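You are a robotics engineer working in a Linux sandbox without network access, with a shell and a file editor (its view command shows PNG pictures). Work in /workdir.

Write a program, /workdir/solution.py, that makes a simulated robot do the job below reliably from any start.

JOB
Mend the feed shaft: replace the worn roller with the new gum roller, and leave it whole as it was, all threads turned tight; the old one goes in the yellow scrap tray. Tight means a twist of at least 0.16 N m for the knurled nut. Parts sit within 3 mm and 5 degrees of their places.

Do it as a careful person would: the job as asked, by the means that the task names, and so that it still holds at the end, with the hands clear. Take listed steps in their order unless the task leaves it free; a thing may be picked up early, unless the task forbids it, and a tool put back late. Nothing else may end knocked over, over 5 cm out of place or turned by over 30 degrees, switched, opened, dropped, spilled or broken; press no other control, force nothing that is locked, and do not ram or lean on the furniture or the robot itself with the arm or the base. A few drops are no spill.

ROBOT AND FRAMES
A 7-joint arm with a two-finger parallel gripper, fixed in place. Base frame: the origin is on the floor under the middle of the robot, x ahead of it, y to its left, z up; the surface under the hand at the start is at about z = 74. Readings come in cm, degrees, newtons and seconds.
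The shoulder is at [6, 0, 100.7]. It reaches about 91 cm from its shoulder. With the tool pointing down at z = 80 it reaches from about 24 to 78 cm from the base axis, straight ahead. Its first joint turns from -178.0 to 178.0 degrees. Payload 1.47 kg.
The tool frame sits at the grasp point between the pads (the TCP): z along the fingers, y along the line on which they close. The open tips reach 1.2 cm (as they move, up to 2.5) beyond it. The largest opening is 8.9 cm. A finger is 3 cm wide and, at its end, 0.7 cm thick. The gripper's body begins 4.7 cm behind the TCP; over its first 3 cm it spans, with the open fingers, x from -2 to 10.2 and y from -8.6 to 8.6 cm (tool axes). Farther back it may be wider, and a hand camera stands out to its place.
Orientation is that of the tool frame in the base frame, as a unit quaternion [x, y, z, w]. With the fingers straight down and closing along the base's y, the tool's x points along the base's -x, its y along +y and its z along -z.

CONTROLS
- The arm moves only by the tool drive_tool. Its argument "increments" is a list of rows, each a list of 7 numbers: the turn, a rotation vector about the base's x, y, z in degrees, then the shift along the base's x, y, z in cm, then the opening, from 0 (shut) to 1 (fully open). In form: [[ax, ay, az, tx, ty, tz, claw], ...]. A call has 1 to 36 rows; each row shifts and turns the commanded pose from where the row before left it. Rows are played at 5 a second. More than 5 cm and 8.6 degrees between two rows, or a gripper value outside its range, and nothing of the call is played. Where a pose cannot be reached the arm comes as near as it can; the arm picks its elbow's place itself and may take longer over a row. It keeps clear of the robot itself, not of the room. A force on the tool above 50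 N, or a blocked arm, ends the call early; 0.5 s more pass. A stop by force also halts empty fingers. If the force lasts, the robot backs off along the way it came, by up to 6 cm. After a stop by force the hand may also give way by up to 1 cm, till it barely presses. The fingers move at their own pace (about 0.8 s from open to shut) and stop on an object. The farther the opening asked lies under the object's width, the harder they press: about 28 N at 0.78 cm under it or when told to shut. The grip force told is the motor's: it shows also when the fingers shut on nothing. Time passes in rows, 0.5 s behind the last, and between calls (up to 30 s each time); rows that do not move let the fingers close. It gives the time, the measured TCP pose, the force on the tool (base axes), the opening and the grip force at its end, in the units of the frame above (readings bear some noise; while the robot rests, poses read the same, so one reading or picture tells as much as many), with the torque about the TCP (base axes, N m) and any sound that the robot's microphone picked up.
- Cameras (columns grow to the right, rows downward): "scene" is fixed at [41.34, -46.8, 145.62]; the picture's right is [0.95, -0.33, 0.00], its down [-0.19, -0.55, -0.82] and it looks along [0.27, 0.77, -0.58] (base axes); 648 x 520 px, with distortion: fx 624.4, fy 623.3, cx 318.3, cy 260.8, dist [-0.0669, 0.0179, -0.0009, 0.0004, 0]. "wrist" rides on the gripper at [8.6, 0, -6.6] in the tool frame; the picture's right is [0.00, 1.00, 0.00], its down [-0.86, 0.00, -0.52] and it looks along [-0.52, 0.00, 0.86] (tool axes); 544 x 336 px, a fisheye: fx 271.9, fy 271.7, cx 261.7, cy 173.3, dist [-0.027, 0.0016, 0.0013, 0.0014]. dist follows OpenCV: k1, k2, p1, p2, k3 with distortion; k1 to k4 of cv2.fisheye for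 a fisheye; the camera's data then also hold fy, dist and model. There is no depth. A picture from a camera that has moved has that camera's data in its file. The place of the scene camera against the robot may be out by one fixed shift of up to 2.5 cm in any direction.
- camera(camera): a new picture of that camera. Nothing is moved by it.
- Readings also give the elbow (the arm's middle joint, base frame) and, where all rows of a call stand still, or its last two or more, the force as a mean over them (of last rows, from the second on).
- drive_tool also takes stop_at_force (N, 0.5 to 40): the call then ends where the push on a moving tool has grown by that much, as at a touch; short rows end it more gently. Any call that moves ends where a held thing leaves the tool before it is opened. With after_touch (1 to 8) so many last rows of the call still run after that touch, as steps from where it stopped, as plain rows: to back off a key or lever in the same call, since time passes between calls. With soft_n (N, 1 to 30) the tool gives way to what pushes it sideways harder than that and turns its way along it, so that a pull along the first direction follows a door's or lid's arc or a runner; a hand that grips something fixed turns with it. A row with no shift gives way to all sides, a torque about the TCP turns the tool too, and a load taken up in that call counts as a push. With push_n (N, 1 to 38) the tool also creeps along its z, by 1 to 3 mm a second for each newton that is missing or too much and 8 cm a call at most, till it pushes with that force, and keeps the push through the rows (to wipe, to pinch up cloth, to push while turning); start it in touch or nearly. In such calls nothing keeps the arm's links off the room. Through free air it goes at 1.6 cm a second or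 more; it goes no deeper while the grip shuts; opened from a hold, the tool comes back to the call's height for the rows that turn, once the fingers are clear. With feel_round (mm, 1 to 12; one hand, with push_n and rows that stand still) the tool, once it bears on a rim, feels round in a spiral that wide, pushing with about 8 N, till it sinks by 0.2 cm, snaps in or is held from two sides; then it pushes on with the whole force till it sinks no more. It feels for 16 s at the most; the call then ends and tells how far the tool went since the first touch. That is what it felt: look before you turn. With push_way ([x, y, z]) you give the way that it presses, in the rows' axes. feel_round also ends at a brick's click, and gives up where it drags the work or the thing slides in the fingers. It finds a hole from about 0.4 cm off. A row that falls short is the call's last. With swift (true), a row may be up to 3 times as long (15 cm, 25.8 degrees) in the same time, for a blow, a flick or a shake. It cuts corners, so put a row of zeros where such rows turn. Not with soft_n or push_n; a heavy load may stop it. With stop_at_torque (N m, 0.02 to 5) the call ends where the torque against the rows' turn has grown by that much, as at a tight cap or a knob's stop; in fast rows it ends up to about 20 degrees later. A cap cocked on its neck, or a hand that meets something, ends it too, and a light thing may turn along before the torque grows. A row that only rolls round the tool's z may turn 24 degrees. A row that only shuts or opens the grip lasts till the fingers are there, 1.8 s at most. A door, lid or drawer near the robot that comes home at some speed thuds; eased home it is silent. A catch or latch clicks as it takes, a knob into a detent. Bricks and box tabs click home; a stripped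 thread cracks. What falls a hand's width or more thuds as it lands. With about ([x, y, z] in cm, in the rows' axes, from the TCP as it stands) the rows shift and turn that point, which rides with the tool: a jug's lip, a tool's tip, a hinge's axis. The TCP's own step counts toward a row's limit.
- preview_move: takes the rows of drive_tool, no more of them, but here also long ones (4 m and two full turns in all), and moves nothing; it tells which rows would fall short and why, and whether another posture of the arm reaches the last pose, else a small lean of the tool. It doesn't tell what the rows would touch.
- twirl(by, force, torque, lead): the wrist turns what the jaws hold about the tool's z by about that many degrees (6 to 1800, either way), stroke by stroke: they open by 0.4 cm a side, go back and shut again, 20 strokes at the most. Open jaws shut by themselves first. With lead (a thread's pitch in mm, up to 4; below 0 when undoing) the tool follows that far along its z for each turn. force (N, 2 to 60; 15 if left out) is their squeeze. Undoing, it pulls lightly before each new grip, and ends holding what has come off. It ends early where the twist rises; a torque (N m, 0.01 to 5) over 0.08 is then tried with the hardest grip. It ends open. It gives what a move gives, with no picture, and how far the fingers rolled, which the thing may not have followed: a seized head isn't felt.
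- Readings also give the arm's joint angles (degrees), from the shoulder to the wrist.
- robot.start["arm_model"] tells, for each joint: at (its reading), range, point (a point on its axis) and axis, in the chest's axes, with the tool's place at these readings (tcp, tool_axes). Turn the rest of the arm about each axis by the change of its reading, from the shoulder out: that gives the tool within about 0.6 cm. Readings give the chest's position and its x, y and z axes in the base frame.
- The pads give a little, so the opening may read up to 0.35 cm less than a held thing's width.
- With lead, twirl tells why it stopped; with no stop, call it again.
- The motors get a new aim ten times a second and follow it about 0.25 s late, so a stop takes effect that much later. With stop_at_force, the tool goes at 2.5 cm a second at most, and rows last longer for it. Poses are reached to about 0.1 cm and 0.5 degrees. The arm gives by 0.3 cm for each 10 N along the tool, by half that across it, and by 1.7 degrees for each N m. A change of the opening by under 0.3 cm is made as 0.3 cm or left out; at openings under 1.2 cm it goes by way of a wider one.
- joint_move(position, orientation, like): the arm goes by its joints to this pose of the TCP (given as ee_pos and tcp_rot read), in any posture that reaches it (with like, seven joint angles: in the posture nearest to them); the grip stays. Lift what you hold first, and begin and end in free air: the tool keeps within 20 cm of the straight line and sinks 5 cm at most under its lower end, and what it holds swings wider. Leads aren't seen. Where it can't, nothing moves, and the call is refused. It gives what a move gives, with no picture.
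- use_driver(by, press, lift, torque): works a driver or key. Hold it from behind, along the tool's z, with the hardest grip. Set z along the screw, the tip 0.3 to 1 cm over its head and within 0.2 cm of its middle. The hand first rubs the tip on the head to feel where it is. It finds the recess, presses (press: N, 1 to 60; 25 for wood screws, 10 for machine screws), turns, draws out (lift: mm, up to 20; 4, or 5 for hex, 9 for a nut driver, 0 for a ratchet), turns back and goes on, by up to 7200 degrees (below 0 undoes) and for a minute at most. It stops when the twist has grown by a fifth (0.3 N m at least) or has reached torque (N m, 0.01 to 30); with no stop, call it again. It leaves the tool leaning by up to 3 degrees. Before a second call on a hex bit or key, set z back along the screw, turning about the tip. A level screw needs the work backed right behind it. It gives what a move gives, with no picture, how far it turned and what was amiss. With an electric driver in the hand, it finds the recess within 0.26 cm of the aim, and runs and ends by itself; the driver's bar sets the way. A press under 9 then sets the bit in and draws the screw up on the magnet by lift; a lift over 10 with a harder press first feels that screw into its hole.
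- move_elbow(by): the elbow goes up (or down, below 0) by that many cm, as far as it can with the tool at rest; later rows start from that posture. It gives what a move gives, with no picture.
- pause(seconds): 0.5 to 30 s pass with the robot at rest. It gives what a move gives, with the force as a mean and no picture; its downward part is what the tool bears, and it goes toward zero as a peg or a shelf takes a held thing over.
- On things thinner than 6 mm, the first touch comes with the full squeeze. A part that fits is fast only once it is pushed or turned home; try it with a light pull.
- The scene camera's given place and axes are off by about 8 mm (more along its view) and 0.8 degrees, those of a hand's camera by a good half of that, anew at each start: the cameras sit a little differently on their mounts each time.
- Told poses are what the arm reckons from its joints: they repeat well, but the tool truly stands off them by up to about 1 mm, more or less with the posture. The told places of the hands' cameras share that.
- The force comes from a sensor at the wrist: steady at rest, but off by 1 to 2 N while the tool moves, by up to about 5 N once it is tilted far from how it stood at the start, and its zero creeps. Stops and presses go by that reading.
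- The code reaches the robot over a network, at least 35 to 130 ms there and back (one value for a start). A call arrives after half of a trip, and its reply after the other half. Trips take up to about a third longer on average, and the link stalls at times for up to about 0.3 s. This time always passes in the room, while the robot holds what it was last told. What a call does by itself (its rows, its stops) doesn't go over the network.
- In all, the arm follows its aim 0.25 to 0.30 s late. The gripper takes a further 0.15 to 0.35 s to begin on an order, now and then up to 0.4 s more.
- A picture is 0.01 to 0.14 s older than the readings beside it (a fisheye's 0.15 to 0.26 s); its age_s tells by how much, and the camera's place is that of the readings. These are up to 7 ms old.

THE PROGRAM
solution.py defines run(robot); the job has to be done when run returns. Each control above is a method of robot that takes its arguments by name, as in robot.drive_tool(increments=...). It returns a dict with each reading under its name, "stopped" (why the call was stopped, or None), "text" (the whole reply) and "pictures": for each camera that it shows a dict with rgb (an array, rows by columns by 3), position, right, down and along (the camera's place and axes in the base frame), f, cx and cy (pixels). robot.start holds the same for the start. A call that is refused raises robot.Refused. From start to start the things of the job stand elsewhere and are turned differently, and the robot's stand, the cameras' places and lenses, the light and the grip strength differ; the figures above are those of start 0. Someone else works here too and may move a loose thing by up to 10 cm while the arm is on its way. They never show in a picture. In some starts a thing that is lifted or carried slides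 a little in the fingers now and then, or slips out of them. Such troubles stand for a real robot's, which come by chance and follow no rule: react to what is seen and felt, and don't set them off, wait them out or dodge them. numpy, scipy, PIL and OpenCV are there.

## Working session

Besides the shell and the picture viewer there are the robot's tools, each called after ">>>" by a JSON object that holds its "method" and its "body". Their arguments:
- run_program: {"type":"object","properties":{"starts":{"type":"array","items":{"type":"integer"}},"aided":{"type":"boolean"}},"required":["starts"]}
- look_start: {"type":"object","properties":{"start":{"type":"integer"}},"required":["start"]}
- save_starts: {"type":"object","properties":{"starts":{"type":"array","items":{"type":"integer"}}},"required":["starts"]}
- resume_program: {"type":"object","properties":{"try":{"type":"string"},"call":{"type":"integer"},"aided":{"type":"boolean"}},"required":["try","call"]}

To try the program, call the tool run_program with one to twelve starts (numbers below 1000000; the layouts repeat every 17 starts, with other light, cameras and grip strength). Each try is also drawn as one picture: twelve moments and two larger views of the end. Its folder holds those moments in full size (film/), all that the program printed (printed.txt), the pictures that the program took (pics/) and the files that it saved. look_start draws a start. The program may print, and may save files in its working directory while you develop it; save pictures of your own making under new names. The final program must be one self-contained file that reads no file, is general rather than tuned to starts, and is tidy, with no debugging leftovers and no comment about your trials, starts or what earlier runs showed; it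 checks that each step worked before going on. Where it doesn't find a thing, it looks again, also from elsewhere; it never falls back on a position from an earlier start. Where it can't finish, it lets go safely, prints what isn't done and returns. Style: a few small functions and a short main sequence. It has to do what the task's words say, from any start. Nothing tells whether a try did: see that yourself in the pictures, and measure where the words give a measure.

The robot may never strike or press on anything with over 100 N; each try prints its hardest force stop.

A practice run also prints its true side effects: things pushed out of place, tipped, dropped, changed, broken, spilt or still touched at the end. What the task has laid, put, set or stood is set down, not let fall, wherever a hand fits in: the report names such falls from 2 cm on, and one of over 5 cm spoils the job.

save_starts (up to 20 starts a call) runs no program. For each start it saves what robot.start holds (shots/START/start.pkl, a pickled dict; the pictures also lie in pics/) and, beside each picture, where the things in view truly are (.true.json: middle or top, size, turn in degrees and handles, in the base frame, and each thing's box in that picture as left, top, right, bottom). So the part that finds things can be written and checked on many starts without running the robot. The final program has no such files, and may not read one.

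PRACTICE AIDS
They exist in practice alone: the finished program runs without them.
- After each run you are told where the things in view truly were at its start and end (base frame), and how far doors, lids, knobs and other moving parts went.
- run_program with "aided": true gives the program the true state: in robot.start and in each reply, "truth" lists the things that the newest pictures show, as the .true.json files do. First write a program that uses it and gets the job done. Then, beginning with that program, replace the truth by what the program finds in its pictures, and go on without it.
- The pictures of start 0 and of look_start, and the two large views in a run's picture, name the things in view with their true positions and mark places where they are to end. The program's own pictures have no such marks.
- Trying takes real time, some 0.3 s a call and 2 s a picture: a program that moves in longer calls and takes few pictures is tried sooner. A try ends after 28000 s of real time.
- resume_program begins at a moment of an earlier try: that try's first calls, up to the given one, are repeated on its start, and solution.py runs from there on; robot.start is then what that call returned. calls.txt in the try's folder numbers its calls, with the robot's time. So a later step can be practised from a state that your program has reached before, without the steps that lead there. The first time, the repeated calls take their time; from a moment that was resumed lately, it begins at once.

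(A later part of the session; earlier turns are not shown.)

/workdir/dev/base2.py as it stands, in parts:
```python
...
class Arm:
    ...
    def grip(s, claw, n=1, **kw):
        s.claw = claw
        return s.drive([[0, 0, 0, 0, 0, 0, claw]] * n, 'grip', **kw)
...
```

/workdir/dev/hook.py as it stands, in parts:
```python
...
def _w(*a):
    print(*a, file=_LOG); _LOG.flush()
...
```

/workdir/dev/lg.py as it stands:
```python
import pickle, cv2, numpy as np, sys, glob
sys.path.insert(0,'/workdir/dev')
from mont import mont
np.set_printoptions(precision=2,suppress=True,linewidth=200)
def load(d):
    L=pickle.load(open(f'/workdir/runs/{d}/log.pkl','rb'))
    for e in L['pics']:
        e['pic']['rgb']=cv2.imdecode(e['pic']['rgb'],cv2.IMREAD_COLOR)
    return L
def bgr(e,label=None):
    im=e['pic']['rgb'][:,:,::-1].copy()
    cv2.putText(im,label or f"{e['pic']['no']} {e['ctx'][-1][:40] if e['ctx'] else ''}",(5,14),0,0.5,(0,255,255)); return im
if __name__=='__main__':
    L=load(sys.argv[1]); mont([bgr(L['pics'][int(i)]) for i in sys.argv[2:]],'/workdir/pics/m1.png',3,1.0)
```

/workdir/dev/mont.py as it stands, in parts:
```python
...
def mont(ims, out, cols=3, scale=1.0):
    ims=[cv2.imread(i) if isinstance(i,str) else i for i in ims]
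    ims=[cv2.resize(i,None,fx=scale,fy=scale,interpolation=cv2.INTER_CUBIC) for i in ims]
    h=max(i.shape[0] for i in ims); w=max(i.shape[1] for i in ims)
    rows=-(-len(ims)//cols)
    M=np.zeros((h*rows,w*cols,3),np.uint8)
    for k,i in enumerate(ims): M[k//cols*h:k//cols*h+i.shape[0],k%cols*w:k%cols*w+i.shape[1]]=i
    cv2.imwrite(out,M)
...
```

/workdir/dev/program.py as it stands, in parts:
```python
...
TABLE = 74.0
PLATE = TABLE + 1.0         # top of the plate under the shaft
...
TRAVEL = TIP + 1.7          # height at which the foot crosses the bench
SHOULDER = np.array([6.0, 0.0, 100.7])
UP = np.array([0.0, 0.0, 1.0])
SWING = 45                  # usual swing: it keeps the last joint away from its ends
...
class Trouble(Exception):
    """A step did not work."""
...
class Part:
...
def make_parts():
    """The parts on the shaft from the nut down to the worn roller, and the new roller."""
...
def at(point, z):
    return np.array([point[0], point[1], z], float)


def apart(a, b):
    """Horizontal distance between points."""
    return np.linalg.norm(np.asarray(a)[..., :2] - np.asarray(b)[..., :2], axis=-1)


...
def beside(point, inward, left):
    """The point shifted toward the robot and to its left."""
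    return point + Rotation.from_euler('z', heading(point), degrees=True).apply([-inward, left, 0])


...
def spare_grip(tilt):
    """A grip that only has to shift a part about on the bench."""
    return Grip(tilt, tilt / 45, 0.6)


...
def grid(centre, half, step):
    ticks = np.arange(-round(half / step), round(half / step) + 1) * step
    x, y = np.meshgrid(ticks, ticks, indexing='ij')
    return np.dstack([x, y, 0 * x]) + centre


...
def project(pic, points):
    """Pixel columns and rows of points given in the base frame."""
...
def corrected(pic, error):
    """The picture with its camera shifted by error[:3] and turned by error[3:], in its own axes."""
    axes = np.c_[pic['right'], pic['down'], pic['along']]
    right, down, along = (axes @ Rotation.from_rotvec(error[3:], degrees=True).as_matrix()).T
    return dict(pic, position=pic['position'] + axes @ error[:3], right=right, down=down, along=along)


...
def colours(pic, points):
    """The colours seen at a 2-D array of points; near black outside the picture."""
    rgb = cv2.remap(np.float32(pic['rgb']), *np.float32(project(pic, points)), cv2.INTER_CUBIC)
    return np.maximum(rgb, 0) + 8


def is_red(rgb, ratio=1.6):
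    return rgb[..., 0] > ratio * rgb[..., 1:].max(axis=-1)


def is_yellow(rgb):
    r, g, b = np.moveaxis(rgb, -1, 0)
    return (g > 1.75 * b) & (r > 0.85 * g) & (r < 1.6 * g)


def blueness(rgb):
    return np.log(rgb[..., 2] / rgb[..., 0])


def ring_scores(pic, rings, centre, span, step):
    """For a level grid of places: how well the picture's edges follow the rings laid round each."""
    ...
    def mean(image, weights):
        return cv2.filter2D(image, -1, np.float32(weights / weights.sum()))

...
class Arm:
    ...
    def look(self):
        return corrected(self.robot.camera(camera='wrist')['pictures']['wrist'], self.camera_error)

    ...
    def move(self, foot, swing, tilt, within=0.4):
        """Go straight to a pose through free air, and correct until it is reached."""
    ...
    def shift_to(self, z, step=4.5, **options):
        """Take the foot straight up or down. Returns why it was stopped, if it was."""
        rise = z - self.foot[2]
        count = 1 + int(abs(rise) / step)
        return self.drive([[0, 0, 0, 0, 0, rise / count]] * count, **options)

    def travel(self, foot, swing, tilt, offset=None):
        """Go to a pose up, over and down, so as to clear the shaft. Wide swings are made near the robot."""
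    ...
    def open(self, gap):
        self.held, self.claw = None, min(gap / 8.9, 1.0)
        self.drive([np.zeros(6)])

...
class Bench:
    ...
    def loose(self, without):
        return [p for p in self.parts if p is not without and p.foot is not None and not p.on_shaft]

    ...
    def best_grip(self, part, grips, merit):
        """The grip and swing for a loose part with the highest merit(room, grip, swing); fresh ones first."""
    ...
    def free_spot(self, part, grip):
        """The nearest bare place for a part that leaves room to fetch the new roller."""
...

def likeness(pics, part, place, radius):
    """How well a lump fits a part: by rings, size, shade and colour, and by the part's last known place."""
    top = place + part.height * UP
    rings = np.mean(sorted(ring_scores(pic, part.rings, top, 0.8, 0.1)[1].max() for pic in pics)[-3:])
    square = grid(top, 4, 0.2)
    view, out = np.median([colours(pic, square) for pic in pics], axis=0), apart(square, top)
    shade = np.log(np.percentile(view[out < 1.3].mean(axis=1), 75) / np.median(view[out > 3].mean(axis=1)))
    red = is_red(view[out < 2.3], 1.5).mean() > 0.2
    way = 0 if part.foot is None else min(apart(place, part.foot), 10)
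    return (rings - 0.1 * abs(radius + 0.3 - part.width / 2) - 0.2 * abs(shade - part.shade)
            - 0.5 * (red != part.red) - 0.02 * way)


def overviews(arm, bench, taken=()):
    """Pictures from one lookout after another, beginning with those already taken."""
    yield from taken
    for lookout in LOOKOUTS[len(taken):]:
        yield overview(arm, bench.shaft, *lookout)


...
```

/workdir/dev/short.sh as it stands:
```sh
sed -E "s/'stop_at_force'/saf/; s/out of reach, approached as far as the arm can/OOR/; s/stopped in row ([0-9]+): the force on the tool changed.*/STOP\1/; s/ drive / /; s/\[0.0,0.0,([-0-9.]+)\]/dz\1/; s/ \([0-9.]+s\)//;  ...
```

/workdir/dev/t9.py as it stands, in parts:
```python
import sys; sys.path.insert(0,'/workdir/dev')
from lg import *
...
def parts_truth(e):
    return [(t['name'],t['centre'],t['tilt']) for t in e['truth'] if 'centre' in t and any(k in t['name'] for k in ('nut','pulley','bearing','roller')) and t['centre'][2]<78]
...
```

View /workdir/pics/m1.png

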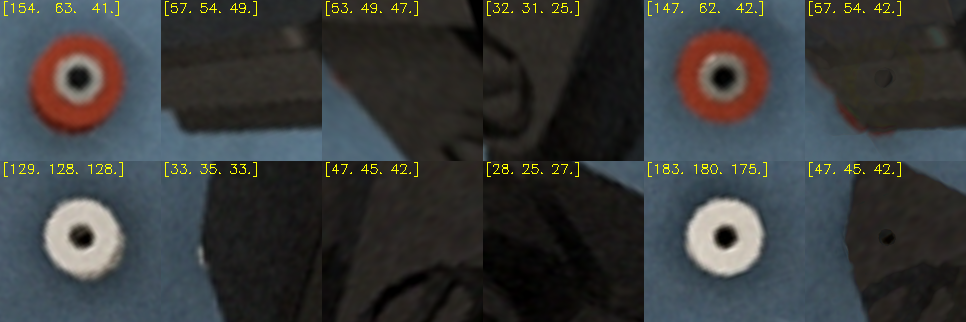

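```bash
cd /workdir; python3 - <<'E'
s=open('dev/program.py').read()
a=s.index("def likeness("); b=s.index("def overviews(")
s=s[:a]+'''def likeness(pics, part, place, radius):
    """How well a lump fits a part: by rings, size, shade and colour, and by the part's last known place."""
    top = place + part.height * UP
    square = grid(top, 4, 0.2)
    out, views = apart(square, top), [colours(pic, square) for pic in pics]
    clearest = np.argsort([np.mean((blueness(view) > 0.2) | is_yellow(view)) for view in views])[-2:]
    view = np.mean([views[i] for i in clearest], axis=0)
    rings = np.mean([ring_scores(pics[i], part.rings, top, 0.8, 0.1)[1].max() for i in clearest])
    shade = np.log(np.percentile(view[out < 1.3].mean(axis=1), 75) / np.median(view[out > 3].mean(axis=1)))
    red = is_red(view[out < 2.3], 1.5).mean() > 0.2
    way = 0 if part.foot is None else min(apart(place, part.foot), 10)
    return (rings - 0.1 * abs(radius + 0.3 - part.width / 2) - 0.2 * abs(shade - part.shade)
            - 0.5 * (red != part.red) - 0.02 * way)


'''+s[b:]
open('dev/program.py','w').write(s)
E
python3 dev/t10.py | awk '/lumps/{next} /tilt +(0|180) /&&!/<<</{m=$(NF-2)-$NF; n++; if(m<0.05|| $(NF-2)<0.25) print; next} {print}' | cut -c1-100
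```

```text
    gum roller     tilt  26 miss 19.5 r 2.4 fit 0.46 next 0.17 <<<
    new roller     tilt   0 miss 20.6 r 1.1 fit 0.17 next 0.46 <<<
    gum roller     tilt  90 miss 23.3 r 2.4 fit 0.54 next -0.04 <<<
    new roller     tilt   0 miss 24.2 r 1.3 fit -0.06 next 0.54 <<<
    timing pulley  tilt   0 miss 0.3 r 2.0 fit 0.43 next 0.39 
    gum roller     tilt  26 miss 6.4 r 2.3 fit 0.53 next 0.41 <<<
    new roller     tilt   0 miss 6.2 r 2.4 fit 0.41 next 0.53 <<<
    knurled nut    tilt  17 miss 0.5 r 0.8 fit 0.25 next 0.27 
    grooved pulley tilt  90 miss 0.5 r 1.2 fit 0.10 next 0.20 
    knurled nut    tilt   0 miss 0.3 r 1.3 fit 0.23 next -0.42 
    grooved pulley tilt  90 miss 0.6 r 1.2 fit 0.05 next 0.22 
    gum roller     tilt  90 miss 13.5 r 2.3 fit 0.57 next -0.02 <<<
    new roller     tilt   0 miss 14.8 r 1.3 fit -0.02 next 0.57 <<<
    grooved pulley NONE ((46.1, -40.4, 76.9), 46)
```

```bash
cd /workdir; cat > dev/inject.py <<'E'

# ================= development only: leave parts in awkward poses =================
_DONE = {}
_KINDS = ['tip', 'tip', 'tip', 'open', 'rim', 'plate', 'behind', 'beside']
_RATE = 0.3
def _inject(real):
    def f(arm, bench, part, *more):
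        key = (real.__name__, part.name)
        if key in _DONE or more: return real(arm, bench, part, *more)
        rng = np.random.default_rng(abs(int(bench.shaft[0] * 1000 + bench.shaft[1] * 77777)) + len(_DONE))
        kind = _DONE[key] = rng.choice(_KINDS) if rng.random() < _RATE else 'none'
        if kind == 'none': return real(arm, bench, part)
        tilt = part.grip.tilt; along = Rotation.from_euler('z', bench.tray.azimuth, degrees=True)
        _w('INJECT', part.name, kind)
        arm.held = None
        a = rng.uniform(0, 6.28); way = np.array([np.cos(a), np.sin(a), 0])
        def roomy(spot):
            part.foot = spot; g, sw = bench.best_grip(part, [spare_grip(tilt)], lambda room, g, s: min(room, 2) - abs(s - 45) / 1000); part.foot = None
            return sw
        if kind == 'tip':
            arm.travel(at(bench.shaft + rng.uniform(0.6, 7) * way, TRAVEL), SWING, tilt)
        elif kind == 'open':
            arm.travel(at(bench.free_spot(part, part.grip), TRAVEL), SWING, tilt - rng.uniform(0, 40))
        elif kind == 'rim':
            spot = bench.free_spot(part, part.grip); t = max(tilt - 90, -78); sw = rng.uniform(120, 240)
            arm.travel(at(spot, TABLE + 12), sw, tilt - 50); arm.move(at(spot, TABLE + 10), sw, t)
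            arm.shift_to(TABLE + 1.5, step=0.3, stop_at_force=4)
        elif kind == 'plate':
            local = [(4.4, 0), (6.8, 0), (0, 4.8), (6.3, 3.5)][rng.integers(4)]
            cands = [bench.shaft + along.apply([sx * local[0], sy * local[1], 0]) for sx in (-1, 1) for sy in (-1, 1)]
            cands.sort(key=lambda c: apart(c, SHOULDER)); part.foot = at(cands[rng.integers(2)], PLATE)
            g, sw = bench.best_grip(part, [spare_grip(35)], lambda room, g, s: room); spot = part.foot; part.foot = None
            if tilt: arm.travel(at(spot, TABLE + 8), sw, 35); arm.shift_to(PLATE + 0.8, step=0.3, stop_at_force=4)
            else: arm.travel(at(spot, TABLE + 12), sw, 0); arm.move(at(spot, TABLE + 9), sw, 25); arm.shift_to(PLATE + 1.5, step=0.3, stop_at_force=4)
        elif kind == 'behind':
            spot = at(beside(bench.shaft, -rng.uniform(6, 10), rng.choice([-1, 1]) * rng.uniform(5, 9)), TABLE)
            arm.travel(at(spot, TABLE + 14), roomy(spot), tilt); arm.shift_to(TABLE + 6, step=0.4, stop_at_force=4)
        elif kind == 'beside':
            others = [p.foot for p in bench.loose(without=part) if p.name != 'worn roller'] or [bench.free_spot(part, part.grip)]
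            spot = others[rng.integers(len(others))] + rng.uniform(2, 5) * way
            arm.travel(at(spot, TABLE + 14), roomy(spot), tilt); arm.shift_to(TABLE + 7, step=0.4, stop_at_force=4)
        arm.open(part.width + 1.5); arm.shift_to(TRAVEL); arm.robot.pause(seconds=2); arm.look()
        raise Trouble(f'INJECTED {kind} {part.name}')
    f.__name__ = real.__name__
    return f
find_bore, park, scrap = _inject(find_bore), _inject(park), _inject(scrap)
E
cat > dev/rep.sh <<'E'
# summary of a batch: injections with the resulting pose, troubles, last printed line
for d in /workdir/runs/$1_*; do echo "== ${d##*/} $(grep -m1 '= calibrate' $d/log.txt | grep -o '\[.*\]') calls $(grep -c '^#' $d/log.txt)"
awk '/^INJECT/{k=$2" "$3" "$4} /camera pic/{last=$0} /INJECTED/ && k!=""{sub(/.*camera /,"",last); print "  inj " k " " last; k=""; next} /^!!/&&!/INJECTED/{m=$0; sub(/^!! [a-z_]* /,"",m); if(m!=p) print "    " NR, $2, m; p=m; next} /^>>* lay_flat/{print "    " NR, "lay_flat"} /^#/{p=""}' $d/log.txt | sed "s/Trouble('the //; s/')//" | cut -c1-130 | head -${2:-14}
tail -1 $d/printed.txt | cut -c1-90; done
E
cat dev/program.py dev/hook.py dev/inject.py > solution.py; python3 -c "import ast;ast.parse(open('solution.py').read())"; python3 -m pyflakes dev/program.py 2>&1 | head
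```

```text
python3.13: No module named pyflakes
```

>>> {"method": "run_program", "body": {"starts": [51,52,53,54,56,57,59,60], "aided": true}}

```text
start 51: the program ran to its end; ended at 1391 s after 634 calls; force stops 2, the hardest at 50 N; side effects: none; picture: runs/018_start51/film.png
truly, at the start (base frame, cm): shaft bearing middle [66.0, 20.0, 78.5], turned -90.0 degrees; brass spacer middle [66.0, 20.0, 79.9], turned -90.0 degrees; gum roller middle [56.4, 22.4, 75.4], turned -96.0 degrees; grooved pulley middle [66.0, 20.0, 84.4], turned -90.0 degrees; gum roller middle [66.0, 20.0, 86.7], turned -90.0 degrees; shaft bearing middle [66.0, 20.0, 88.6], turned -90.0 degrees; timing pulley middle [66.0, 20.0, 90.2], turned -90.0 degrees; knurled nut middle [66.0, 20.0, 92.0], turned -90.0 degrees; worn roller middle [66.0, 20.0, 82.1], turned -90.0 degrees; yellow scrap tray top [67.0, 46.0, 74.4], turned -90.0 degrees
truly, at the end (base frame, cm): shaft bearing middle [66.0, 20.0, 78.5], turned -87.0 degrees; brass spacer middle [66.0, 20.0, 79.9], turned -87.0 degrees; gum roller middle [66.0, 20.0, 82.1], turned -88.0 degrees; grooved pulley middle [66.0, 20.0, 84.4], turned -87.0 degrees; gum roller middle [66.0, 20.0, 86.7], turned 12.0 degrees; shaft bearing middle [66.0, 20.0, 88.6], turned -85.0 degrees; timing pulley middle [66.0, 20.0, 90.2], turned -76.0 degrees; knurled nut middle [66.0, 20.0, 91.9], turned -90.0 degrees; worn roller middle [66.9, 45.7, 75.8], turned -71.0 degrees; yellow scrap tray top [67.0, 46.0, 74.4], turned -90.0 degrees; leaflet middle [91.1, 10.0, 87.3], turned -75.0 degrees; scrap tray middle [67.0, 46.0, 75.7], turned -90.0 degrees
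Trouble: INJECTED beside knurled nut.
Trouble: INJECTED plate timing pulley.
Trouble: INJECTED tip gum roller.
Trouble: the bearing is out of reach.
Trouble: the timing pulley is not properly in the fingers.
Trouble: INJECTED tip knurled nut.
Trouble: a move was stopped.
Trouble: a move was stopped.
Trouble: the nut is not between the fingers.
Trouble: the nut is not between the fingers.
Trouble: the nut is not between the fingers.
Trouble: the nut is not between the fingers.
Stopped: the knurled nut could not be handled. Not done: screw_on knurled nut

start 52: the program ran to its end; ended at 917 s after 346 calls; force stops 0; side effects: none; picture: runs/018_start52/film.png
truly, at the start (base frame, cm): shaft bearing middle [61.0, 0.0, 78.5], turned -90.0 degrees; brass spacer middle [61.0, 0.0, 79.9], turned -90.0 degrees; gum roller middle [69.4, 10.5, 75.4], turned -114.0 degrees; grooved pulley middle [61.0, 0.0, 84.4], turned -90.0 degrees; gum roller middle [61.0, 0.0, 86.7], turned -90.0 degrees; shaft bearing middle [61.0, 0.0, 88.6], turned -90.0 degrees; timing pulley middle [61.0, 0.0, 90.2], turned -90.0 degrees; knurled nut middle [61.0, 0.0, 92.0], turned -90.0 degrees; worn roller middle [61.0, 0.0, 82.1], turned -90.0 degrees; yellow scrap tray top [62.0, 26.0, 74.4], turned -90.0 degrees
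truly, at the end (base frame, cm): shaft bearing middle [61.0, 0.0, 78.5], turned -90.0 degrees; brass spacer middle [61.0, 0.0, 79.9], turned -90.0 degrees; gum roller middle [61.0, 0.0, 82.1], turned -172.0 degrees; grooved pulley middle [61.0, 0.0, 84.4], turned -99.0 degrees; gum roller middle [61.0, 0.0, 86.7], turned -131.0 degrees; shaft bearing middle [61.0, 0.0, 88.6], turned -91.0 degrees; timing pulley middle [61.0, 0.0, 90.2], turned 137.0 degrees; knurled nut middle [61.0, 0.0, 92.0], turned 89.0 degrees; worn roller middle [62.2, 25.3, 75.8], turned -66.0 degrees; yellow scrap tray top [62.1, 26.0, 74.4], turned -90.0 degrees; scrap tray middle [62.1, 26.0, 75.7], turned -90.0 degrees; leaflet middle [86.5, 6.8, 87.3], turned -89.0 degrees
Trouble: INJECTED beside gum roller.
Trouble: INJECTED open grooved pulley.
Trouble: INJECTED tip timing pulley.
Done: the roller is replaced and the nut is tight.

start 53: the program ran to its end; ended at 1073 s after 533 calls; force stops 0; side effects: none; picture: runs/018_start53/film.png
truly, at the start (base frame, cm): shaft bearing middle [66.0, -5.0, 78.5], turned -90.0 degrees; brass spacer middle [66.0, -5.0, 79.9], turned -90.0 degrees; gum roller middle [65.6, -17.5, 75.4], turned -48.0 degrees; grooved pulley middle [66.0, -5.0, 84.4], turned -90.0 degrees; gum roller middle [66.0, -5.0, 86.7], turned -90.0 degrees; shaft bearing middle [66.0, -5.0, 88.6], turned -90.0 degrees; timing pulley middle [66.0, -5.0, 90.2], turned -90.0 degrees; knurled nut middle [66.0, -5.0, 92.0], turned -90.0 degrees; worn roller middle [66.0, -5.0, 82.1], turned -90.0 degrees; yellow scrap tray top [67.0, 21.0, 74.4], turned -90.0 degrees
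truly, at the end (base frame, cm): shaft bearing middle [66.0, -5.0, 78.5], turned -90.0 degrees; brass spacer middle [66.0, -5.0, 79.9], turned -90.0 degrees; gum roller middle [66.0, -5.0, 82.1], turned -37.0 degrees; grooved pulley middle [66.0, -5.0, 84.4], turned -129.0 degrees; gum roller middle [66.0, -5.0, 86.7], turned -89.0 degrees; shaft bearing middle [66.0, -5.0, 88.6], turned -91.0 degrees; timing pulley middle [66.0, -5.0, 90.2], turned -90.0 degrees; knurled nut middle [66.0, -5.1, 91.9], turned 106.0 degrees; worn roller middle [66.9, 20.5, 75.8], turned -66.0 degrees; yellow scrap tray top [67.1, 21.0, 74.4], turned -90.0 degrees
Trouble: INJECTED rim knurled nut.
Trouble: INJECTED behind grooved pulley.
Trouble: INJECTED beside knurled nut.
Trouble: the nut is not between the fingers.
Trouble: the knurled nut is not where it seemed to be.
Trouble: the knurled nut is not where it seemed to be.
Trouble: the knurled nut is not where it seemed to be.
Trouble: the knurled nut was not found.
Trouble: the knurled nut is not where it seemed to be.
Stopped: the knurled nut could not be handled. Not done: screw_on knurled nut

start 54: the program ran to its end; ended at 599 s after 249 calls; force stops 0; side effects: none; picture: runs/018_start54/film.png
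truly, at the start (base frame, cm): shaft bearing middle [43.2, -50.2, 78.5], turned -135.0 degrees; brass spacer middle [43.2, -50.2, 79.9], turned -135.0 degrees; gum roller middle [31.1, -42.4, 75.4], turned 149.0 degrees; grooved pulley middle [43.2, -50.2, 84.4], turned -135.0 degrees; gum roller middle [43.2, -50.2, 86.7], turned -135.0 degrees; shaft bearing middle [43.2, -50.2, 88.6], turned -135.0 degrees; timing pulley middle [43.2, -50.2, 90.2], turned -135.0 degrees; knurled nut middle [43.2, -50.2, 92.0], turned -135.0 degrees; worn roller middle [43.2, -50.2, 82.1], turned -135.0 degrees; yellow scrap tray top [62.2, -32.5, 74.4], turned -135.0 degrees
truly, at the end (base frame, cm): shaft bearing middle [43.2, -50.2, 78.5], turned -135.0 degrees; brass spacer middle [43.2, -50.2, 79.9], turned -135.0 degrees; gum roller middle [31.1, -42.4, 75.4], turned 149.0 degrees; grooved pulley middle [43.2, -50.2, 84.4], turned -135.0 degrees; gum roller middle [5.9, -68.2, 76.3], turned 39.0 degrees; shaft bearing middle [22.1, -53.1, 74.5], turned -153.0 degrees; timing pulley middle [31.1, -54.7, 75.0], turned -147.0 degrees; knurled nut middle [40.1, -38.1, 74.7], turned 50.0 degrees; worn roller middle [43.2, -50.2, 82.1], turned -135.0 degrees; yellow scrap tray top [62.2, -32.5, 74.4], turned -135.0 degrees
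Trouble: INJECTED beside gum roller.
Trouble: the gum roller is not where it seemed to be.
Trouble: the gum roller is not where it seemed to be.
Trouble: the gum roller is not where it seemed to be.
Trouble: the gum roller is not where it seemed to be.
Trouble: the gum roller is not where it seemed to be.
Trouble: the gum roller is not where it seemed to be.
Stopped: the gum roller could not be handled. Not done: park gum roller; park grooved pulley; scrap worn roller; thread_on new roller; thread_on grooved pulley; thread_on gum roller; thread_on bearing; thread_on timing pulley; screw_on knurled nut

start 56: the program ran to its end; ended at 383 s after 142 calls; force stops 3, the hardest at 74 N; side effects: none; picture: runs/018_start56/film.png
truly, at the start (base frame, cm): shaft bearing middle [66.0, -20.0, 78.5], turned -90.0 degrees; gum roller middle [53.2, -37.9, 75.4], turned 67.0 degrees; grooved pulley middle [66.0, -20.0, 84.4], turned -90.0 degrees; gum roller middle [66.0, -20.0, 86.7], turned -90.0 degrees; shaft bearing middle [66.0, -20.0, 88.6], turned -90.0 degrees; timing pulley middle [66.0, -20.0, 90.2], turned -90.0 degrees; knurled nut middle [66.0, -20.0, 92.0], turned -90.0 degrees; worn roller middle [66.0, -20.0, 82.1], turned -90.0 degrees; yellow scrap tray top [67.0, 6.0, 74.4], turned -90.0 degrees
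truly, at the end (base frame, cm): shaft bearing middle [66.0, -20.0, 78.5], turned -96.0 degrees; gum roller middle [53.2, -37.9, 75.4], turned 67.0 degrees; grooved pulley middle [66.0, -20.0, 84.4], turned -100.0 degrees; gum roller middle [66.0, -20.0, 86.7], turned -61.0 degrees; shaft bearing middle [69.5, -4.1, 74.5], turned -161.0 degrees; timing pulley middle [63.5, 9.4, 76.5], turned 84.0 degrees; knurled nut middle [71.9, -23.2, 74.7], turned 153.0 degrees; worn roller middle [66.0, -20.0, 82.1], turned -96.0 degrees; yellow scrap tray top [67.7, 6.7, 74.4], turned -88.0 degrees; leaflet middle [93.8, -27.8, 87.3], turned -71.0 degrees; scrap tray middle [67.7, 6.7, 75.7], turned -88.0 degrees
Trouble: INJECTED tip knurled nut.
Trouble: the hand met something on its way to the knurled nut.
Trouble: the arm cannot reach a pose.
Trouble: a move was stopped.
Trouble: a move was stopped.
Trouble: the hand met something on its way to the knurled nut.
Trouble: a move was stopped.
Stopped: the knurled nut could not be handled. Not done: park knurled nut; park timing pulley; park bearing; park gum roller; park grooved pulley; scrap worn roller; thread_on new roller; thread_on grooved pulley; thread_on gum roller; thread_on bearing; thread_on timing pulley; screw_on knurled nut

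start 57: the program ran to its end; ended at 1160 s after 495 calls; force stops 0; side effects: none; picture: runs/018_start57/film.png
truly, at the start (base frame, cm): shaft bearing middle [50.2, -43.1, 78.5], turned -135.0 degrees; brass spacer middle [50.2, -43.1, 79.9], turned -135.0 degrees; gum roller middle [37.2, -47.7, 75.4], turned 174.0 degrees; grooved pulley middle [50.2, -43.1, 84.4], turned -135.0 degrees; gum roller middle [50.2, -43.1, 86.7], turned -135.0 degrees; shaft bearing middle [50.2, -43.1, 88.6], turned -135.0 degrees; timing pulley middle [50.2, -43.1, 90.2], turned -135.0 degrees; knurled nut middle [50.2, -43.1, 92.0], turned -135.0 degrees; worn roller middle [50.2, -43.1, 82.1], turned -135.0 degrees; yellow scrap tray top [69.3, -25.4, 74.4], turned -135.0 degrees
truly, at the end (base frame, cm): shaft bearing middle [50.2, -43.1, 78.5], turned -135.0 degrees; brass spacer middle [50.2, -43.1, 79.9], turned -135.0 degrees; gum roller middle [50.2, -43.1, 82.1], turned -173.0 degrees; grooved pulley middle [50.2, -43.1, 84.4], turned -136.0 degrees; gum roller middle [50.2, -43.1, 86.7], turned -137.0 degrees; shaft bearing middle [50.2, -43.1, 88.6], turned 13.0 degrees; timing pulley middle [50.2, -43.1, 90.2], turned 92.0 degrees; knurled nut middle [50.2, -43.2, 91.9], turned -42.0 degrees; worn roller middle [68.9, -25.7, 75.8], turned -113.0 degrees; yellow scrap tray top [69.4, -25.5, 74.4], turned -135.0 degrees
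Trouble: INJECTED rim knurled nut.
Trouble: the fingers missed the bearing.
Trouble: the timing pulley is not properly in the fingers.
Trouble: INJECTED tip timing pulley.
Trouble: the nut is not between the fingers.
Trouble: the nut is not between the fingers.
Trouble: the nut is not between the fingers.
Trouble: the knurled nut was not found.
Trouble: the knurled nut is not where it seemed to be.
Trouble: the knurled nut was not found.
Trouble: the knurled nut is not where it seemed to be.
Stopped: the knurled nut could not be handled. Not done: screw_on knurled nut

start 59: the program ran to its end; ended at 823 s after 277 calls; force stops 0; side effects: none; picture: runs/018_start59/film.png
truly, at the start (base frame, cm): shaft bearing middle [71.0, 0.0, 78.5], turned -90.0 degrees; gum roller middle [81.1, -5.7, 75.4], turned -70.0 degrees; grooved pulley middle [71.0, 0.0, 84.4], turned -90.0 degrees; gum roller middle [71.0, 0.0, 86.7], turned -90.0 degrees; shaft bearing middle [71.0, 0.0, 88.6], turned -90.0 degrees; timing pulley middle [71.0, 0.0, 90.2], turned -90.0 degrees; knurled nut middle [71.0, 0.0, 92.0], turned -90.0 degrees; worn roller middle [71.0, 0.0, 82.1], turned -90.0 degrees; yellow scrap tray top [72.0, 26.0, 74.4], turned -90.0 degrees
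truly, at the end (base frame, cm): shaft bearing middle [71.0, 0.0, 78.5], turned -90.0 degrees; gum roller middle [71.0, 0.0, 82.1], turned -65.0 degrees; grooved pulley middle [71.0, 0.0, 84.4], turned -90.0 degrees; gum roller middle [71.0, 0.0, 86.7], turned 164.0 degrees; timing pulley middle [71.0, 0.0, 90.2], turned -90.0 degrees; knurled nut middle [71.0, 0.0, 92.0], turned 88.0 degrees; worn roller middle [72.1, 25.7, 75.8], turned -69.0 degrees; yellow scrap tray top [72.0, 26.0, 74.4], turned -90.0 degrees; scrap tray middle [72.0, 26.0, 75.7], turned -90.0 degrees; leaflet middle [97.7, -2.6, 87.3], turned -85.0 degrees
Trouble: the knurled nut is out of reach.
Trouble: the fingers missed the gum roller.
Done: the roller is replaced and the nut is tight.

start 60: the program ran to its end; ended at 1414 s after 660 calls; force stops 1, the hardest at 50 N; side effects: none; picture: runs/018_start60/film.png
truly, at the start (base frame, cm): shaft bearing middle [43.2, -43.1, 78.5], turned -135.0 degrees; brass spacer middle [43.2, -43.1, 79.9], turned -135.0 degrees; gum roller middle [30.8, -38.5, 75.4], turned -90.0 degrees; grooved pulley middle [43.2, -43.1, 84.4], turned -135.0 degrees; gum roller middle [43.2, -43.1, 86.7], turned -135.0 degrees; shaft bearing middle [43.2, -43.1, 88.6], turned -135.0 degrees; timing pulley middle [43.2, -43.1, 90.2], turned -135.0 degrees; knurled nut middle [43.2, -43.1, 92.0], turned -135.0 degrees; worn roller middle [43.2, -43.1, 82.1], turned -135.0 degrees; yellow scrap tray top [62.2, -25.4, 74.4], turned -135.0 degrees; scrap tray middle [62.2, -25.4, 75.7], turned -135.0 degrees
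truly, at the end (base frame, cm): shaft bearing middle [43.2, -43.1, 78.5], turned -133.0 degrees; brass spacer middle [43.2, -43.1, 79.9], turned -133.0 degrees; gum roller middle [43.2, -43.1, 82.1], turned -16.0 degrees; grooved pulley middle [43.2, -43.1, 84.4], turned -56.0 degrees; gum roller middle [43.1, -43.1, 86.7], turned -131.0 degrees; shaft bearing middle [43.1, -43.1, 88.6], turned -131.0 degrees; timing pulley middle [43.1, -43.1, 90.2], turned 31.0 degrees; knurled nut middle [43.2, -43.1, 92.0], turned 2.0 degrees; worn roller middle [62.1, -25.3, 75.8], turned -162.0 degrees; yellow scrap tray top [62.3, -25.4, 74.4], turned -135.0 degrees; scrap tray middle [62.3, -25.4, 75.7], turned -135.0 degrees; leaflet middle [55.2, -67.5, 87.3], turned -148.0 degrees
Trouble: INJECTED behind knurled nut.
Trouble: INJECTED tip timing pulley.
Trouble: a move was stopped.
Trouble: the fingers missed the timing pulley.
Trouble: INJECTED beside worn roller.
Trouble: the fingers missed the new roller.
Trouble: INJECTED behind grooved pulley.
Done: the roller is replaced and the nut is tight.
```

```bash
cd /workdir; for s in 57 53 59 52; do echo "== $s"; n=$(grep -n "> find_bore knurled" runs/018_start$s/log.txt | head -1 | cut -d: -f1); sed -n "$((n)),$((n+14))p" runs/018_start$s/log.txt | sed -E "s/ q\[[^]]*\]//; s/'force': 25,//" | sh dev/short.sh 260; done
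```

```text
== 57
>>> find_bore knurled nut
#349 t752.0 4r dz14.66  foot[40.67,-35.92,94.64] lean0.1,-0.0 F[0.3,-0.6,-1.0] w3.16
#350 t753.3 4r [9.63,-7.17,-0.04]  foot[50.34,-43.13,94.54] lean0.1,0.3 F[0.2,-0.4,-0.9] w3.12
#351 t761.1 2r dz0.0 {'push_n': 8,'push_way': [0,0,-1],'feel_round': 6} foot[50.26,-43.1,91.45] lean-0.6,1.3 F[-0.51,-0.09,4.56] w3.12 stopped in row 2: it sank and bears again, or is held from two sides; the commanded pose is now the measured o
#352 t762.2 1r dz0.0  foot[50.26,-43.1,91.45] lean-0.7,1.3 F[0.48,-0.94,-0.54] w4.06
#353 t763.0 1r dz0.85  foot[50.23,-43.02,92.33] lean-0.6,1.3 F[0.3,-0.6,-0.7] w4.06
#354 t783.1 twirl  {'by': 1800,'torque': 0.25,'lead': 1.5} foot[50.26,-43.15,92.51] lean-0.3,1.5 F[0.47,-0.73,-0.73] w1.56 the twist at the wrist rose to the torque asked for {'fingers rolled': 26.0, 'strokes': 2}
!! screw_on Trouble('the nut is not between the fingers')
>> put_aside knurled nut
#355 t784.3 3r dz0.0  foot[50.26,-43.15,92.5] lean-0.3,1.5 F[0.5,-0.64,-0.83] w1.56
#356 t785.8 1r dz0.0  foot[50.26,-43.15,92.5] lean-0.3,1.5 F[0.51,-0.65,-0.79] w4.76
#357 t786.6 1r dz2.1  foot[50.26,-43.14,94.51] lean-0.3,1.4 F[0.5,-0.7,-1.0] w4.76
#358 t788.4 6r [0.09,-0.01,0.04]  foot[50.3,-43.07,94.73] lean0.1,0.2 F[0.4,-0.5,-0.8] w4.76
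>>> level_on_shaft knurled nut
#359 camera pic60 [([50.2, -43.2, 91.9], 180)]
== 53
>>> find_bore knurled nut
#394 t832.1 4r dz14.6  foot[53.67,-3.4,94.61] lean0.0,0.0 F[-0.7,1.5,-0.1] w3.19
#395 t833.5 4r [12.2,-1.51,-0.01]  foot[65.94,-4.91,94.56] lean0.1,-0.1 F[-0.5,1.2,-0.3] w3.19
#396 t841.0 2r dz0.0 {'push_n': 8,'push_way': [0,0,-1],'feel_round': 6} foot[65.83,-4.97,91.15] lean-0.7,0.8 F[-2.14,1.39,4.71] w3.19 stopped in row 2: it sank and bears again, or is held from two sides; the commanded pose is now the measured o
#397 t842.1 1r dz0.0  foot[65.83,-4.97,91.15] lean-0.7,0.8 F[-0.71,1.08,-0.34] w4.0
#398 t842.9 1r dz1.15  foot[65.81,-4.96,92.33] lean-0.7,0.8 F[-0.7,1.6,-0.1] w4.0
#399 t862.5 twirl  {'by': 1800,'torque': 0.25,'lead': 1.5} foot[65.84,-5.08,92.59] lean-0.6,1.1 F[-0.56,1.66,-0.07] w1.61 it turns too hard, or the strokes slip, at about 0.22 N m {'fingers rolled': 17.0, 'strokes': 2}
!! screw_on Trouble('the nut is not between the fingers')
>> put_aside knurled nut
#400 t863.7 3r dz0.0  foot[65.84,-5.08,92.59] lean-0.6,1.1 F[-0.65,1.76,-0.24] w1.61
#401 t865.1 1r dz0.0  foot[65.84,-5.08,92.59] lean-0.6,1.1 F[-0.67,1.76,-0.2] w4.8
#402 t865.8 1r dz2.01  foot[65.89,-5.09,94.53] lean-0.6,1.1 F[-0.5,1.8,-0.7] w4.8
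#403 t867.4 5r [0.0,0.16,0.03]  foot[65.88,-4.9,94.67] lean-0.1,-0.0 F[-0.6,1.3,-0.5] w4.8
>>> level_on_shaft knurled nut
#404 camera pic68 [([66.0, -5.1, 91.9], 180)]
== 59
>>> find_bore knurled nut
#264 t633.1 4r dz14.53  foot[60.39,-4.56,94.47] lean0.1,-0.6 F[0.0,0.1,-0.8] w3.16
#265 t634.7 4r [10.51,4.49,0.13]  foot[70.89,-0.07,94.62] lean0.1,0.0 F[0.1,0.2,-0.2] w3.16
#266 t644.2 2r dz0.0 {'push_n': 8,'push_way': [0,0,-1],'feel_round': 6} foot[70.86,-0.15,92.08] lean0.2,1.1 F[-0.5,-0.55,5.87] w3.16 stopped in row 2: it sank and bears again, or is held from two sides; the commanded pose is now the measured o
#267 t645.2 1r dz0.0  foot[70.86,-0.15,92.08] lean0.2,1.1 F[-0.08,-0.19,0.26] w4.03
#268 t646.1 1r dz0.22  foot[70.85,-0.15,92.32] lean0.2,1.1 F[-0.1,0.2,0.1] w4.03
#269 t712.1 twirl  {'by': 1800,'torque': 0.25,'lead': 1.5} foot[71.01,0.02,91.94] lean0.4,0.6 F[-0.22,0.19,0.03] w4.76  {'fingers rolled': 930.0, 'strokes': 6}
#270 t777.3 twirl  {'by': 1800,'torque': 0.25,'lead': 1.5} foot[71.03,-0.0,91.57] lean0.5,0.9 F[-0.52,0.48,0.02] w4.76  {'fingers rolled': 900.0, 'strokes': 6}
#271 t816.0 twirl  {'by': 1800,'torque': 0.25,'lead': 1.5} foot[71.0,0.05,91.49] lean-0.5,0.1 F[-0.08,0.17,0.08] w4.76 the twist at the wrist rose to the torque asked for {'fingers rolled': 309.0, 'strokes': 4}
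>>> leave_seated knurled nut
#272 t816.8 1r dz0.0  foot[71.0,0.05,91.49] lean-0.5,0.1 F[-0.1,0.18,0.05] w4.76
#273 t818.5 1r dz3.11  foot[70.98,0.01,94.56] lean-0.5,0.1 F[-0.2,0.3,-0.2] w4.76
>>>> level_on_shaft knurled nut
#274 camera pic37 [([71.0, 0.0, 92.0], 0)]
  = find_level pic37 knurled nut [70.92, -0.05, 92.9] 90.70 93.20 -> (91.20,0.33)
== 52
>>> find_bore knurled nut
#333 t729.6 4r dz14.61  foot[50.57,-4.37,94.6] lean-0.1,-0.3 F[-0.2,-0.3,-0.2] w3.16
#334 t731.0 4r [10.47,4.4,0.0]  foot[61.12,0.11,94.6] lean0.1,0.3 F[-0.2,-0.5,-0.1] w3.16
#335 t740.5 2r dz0.0 {'push_n': 8,'push_way': [0,0,-1],'feel_round': 6} foot[61.09,0.12,92.14] lean-0.6,0.8 F[0.06,-1.17,6.15] w3.16 stopped in row 2: it sank and bears again, or is held from two sides; the commanded pose is now the measured o
#336 t742.1 1r dz0.0  foot[61.09,0.12,92.14] lean-0.6,0.8 F[-0.22,-0.7,0.22] w4.04
#337 t742.9 1r dz0.16  foot[61.1,0.1,92.22] lean-0.6,0.8 F[-0.2,-0.6,0.1] w4.04
#338 t808.7 twirl  {'by': 1800,'torque': 0.25,'lead': 1.5} foot[60.99,-0.02,91.95] lean-1.1,0.8 F[-0.39,-0.22,0.09] w4.76  {'fingers rolled': 920.0, 'strokes': 6}
#339 t873.5 twirl  {'by': 1800,'torque': 0.25,'lead': 1.5} foot[60.96,-0.03,91.58] lean-1.4,0.2 F[-0.5,-0.18,-0.08] w4.76  {'fingers rolled': 900.0, 'strokes': 6}
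#340 t912.1 twirl  {'by': 1800,'torque': 0.25,'lead': 1.5} foot[61.0,-0.12,91.4] lean-0.1,-1.0 F[-0.39,-0.24,0.0] w4.76 the twist at the wrist rose to the torque asked for {'fingers rolled': 315.0, 'strokes': 4}
>>> leave_seated knurled nut
#341 t912.9 1r dz0.0  foot[61.0,-0.12,91.4] lean-0.1,-1.0 F[-0.4,-0.39,-0.04] w4.76
#342 t913.8 1r dz3.2  foot[60.97,-0.06,94.54] lean-0.1,-1.0 F[-0.7,-0.2,-0.5] w4.76
>>>> level_on_shaft knurled nut
#343 camera pic59 [([61.0, 0.0, 92.0], 0)]
  = find_level pic59 knurled nut [61.05, 0.04, 92.9] 90.70 93.20 -> (91.30,0.31)
```

```bash
cd /workdir; cat > dev/t14.py <<'E'
import sys,glob,os,time,collections; sys.path.insert(0,'/workdir/dev')
from t9 import *
KEY={'nut':0,'timing':1,'bearing':2,'gum':3,'grooved':4,'worn':5}
parts=P.make_parts(); R=collections.defaultdict(list)
for d in sorted(os.path.basename(x) for x in glob.glob('/workdir/runs/01[278]_*')):
    L=load(d); got=set()
    for e in L['pics']:
        if not e['truth'] or not e['ctx'] or not e['ctx'][-1].startswith('sight'): continue
        pic=P.corrected(e['pic'],e['err'])
        for n,c,t in parts_truth(e):
            k=next(k for k in KEY if k in n); p=parts[KEY[k]]
            if t not in (0,180) or P.apart(e['foot'],c)>1 or e['foot'][2]>82.5 or (k,t) in got: continue
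            got.add((k,t))
            top=np.array([c[0],c[1],c[2]+p.height/2]); u,v=P.project(pic,top).round().astype(int)
            im=cv2.copyMakeBorder(pic['rgb'],60,60,60,60,0)[v+10:v+110,u+10:u+110,::-1]
            im=(255*(cv2.resize(im,(200,200),interpolation=cv2.INTER_CUBIC)/255.)**(0.5 if k=='nut' else 1)).astype(np.uint8)
            cv2.putText(im,f'{d[1:3]}_{d[9:]} {t}',(2,12),0,0.45,(0,255,255)); R[k,t].append(im)
print({k:len(v) for k,v in R.items()})
ims=[]
for k in ('nut','timing','bearing','gum','grooved'):
    for t in (0,180): ims+=(R[k,t][-4:]+[np.zeros((200,200,3),np.uint8)]*4)[:4]
mont(ims,'/workdir/pics/m1.png',8,1.0)
E
python3 dev/t14.py; grep -A3 "> find_bore knurled" runs/018_start51/log.txt | tail -4 | sh dev/short.sh 150; grep "camera" runs/018_start51/log.txt | tail -1;  grep "camera" runs/018_start60/log.txt | tail -1
```

```text
{('gum', 0): 27, ('grooved', 0): 23, ('bearing', 0): 19, ('timing', 0): 17, ('nut', 0): 15, ('timing', 180): 1, ('grooved', 180): 3, ('gum', 180): 1, ('nut', 180): 3, ('worn', 0): 1}
>>> find_bore knurled nut
#624 t1337.9 4r [-8.75,-2.94,1.95]  foot[57.12,17.24,96.61] lean0.1,-0.1 F[0.1,0.4,0.0] w3.2 q[-42,35,79,95,-35,80,-152]  {'stops so far': '2, the har
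#625 t1345.7 36r [0.06,0.04,-0.01]  foot[57.11,17.16,96.63] lean-0.3,-0.0 F[-0.1,0.2,-0.4] w3.2 q[-16,16,40,97,-10,71,64]  {'stops so far': '2, the ha
#626 t1348.9 13r [0.02,0.01,-0.0]  foot[57.1,17.23,96.61] lean-0.1,0.1 F[0.4,0.4,0.0] w3.2 q[-7,14,28,97,-7,71,140]  {'stops so far': '2, the hardest 
#615 camera pic110 [([66.0, 20.0, 91.9], 180)]
#657 camera pic113 [([43.2, -43.1, 92.0], 0)]
```

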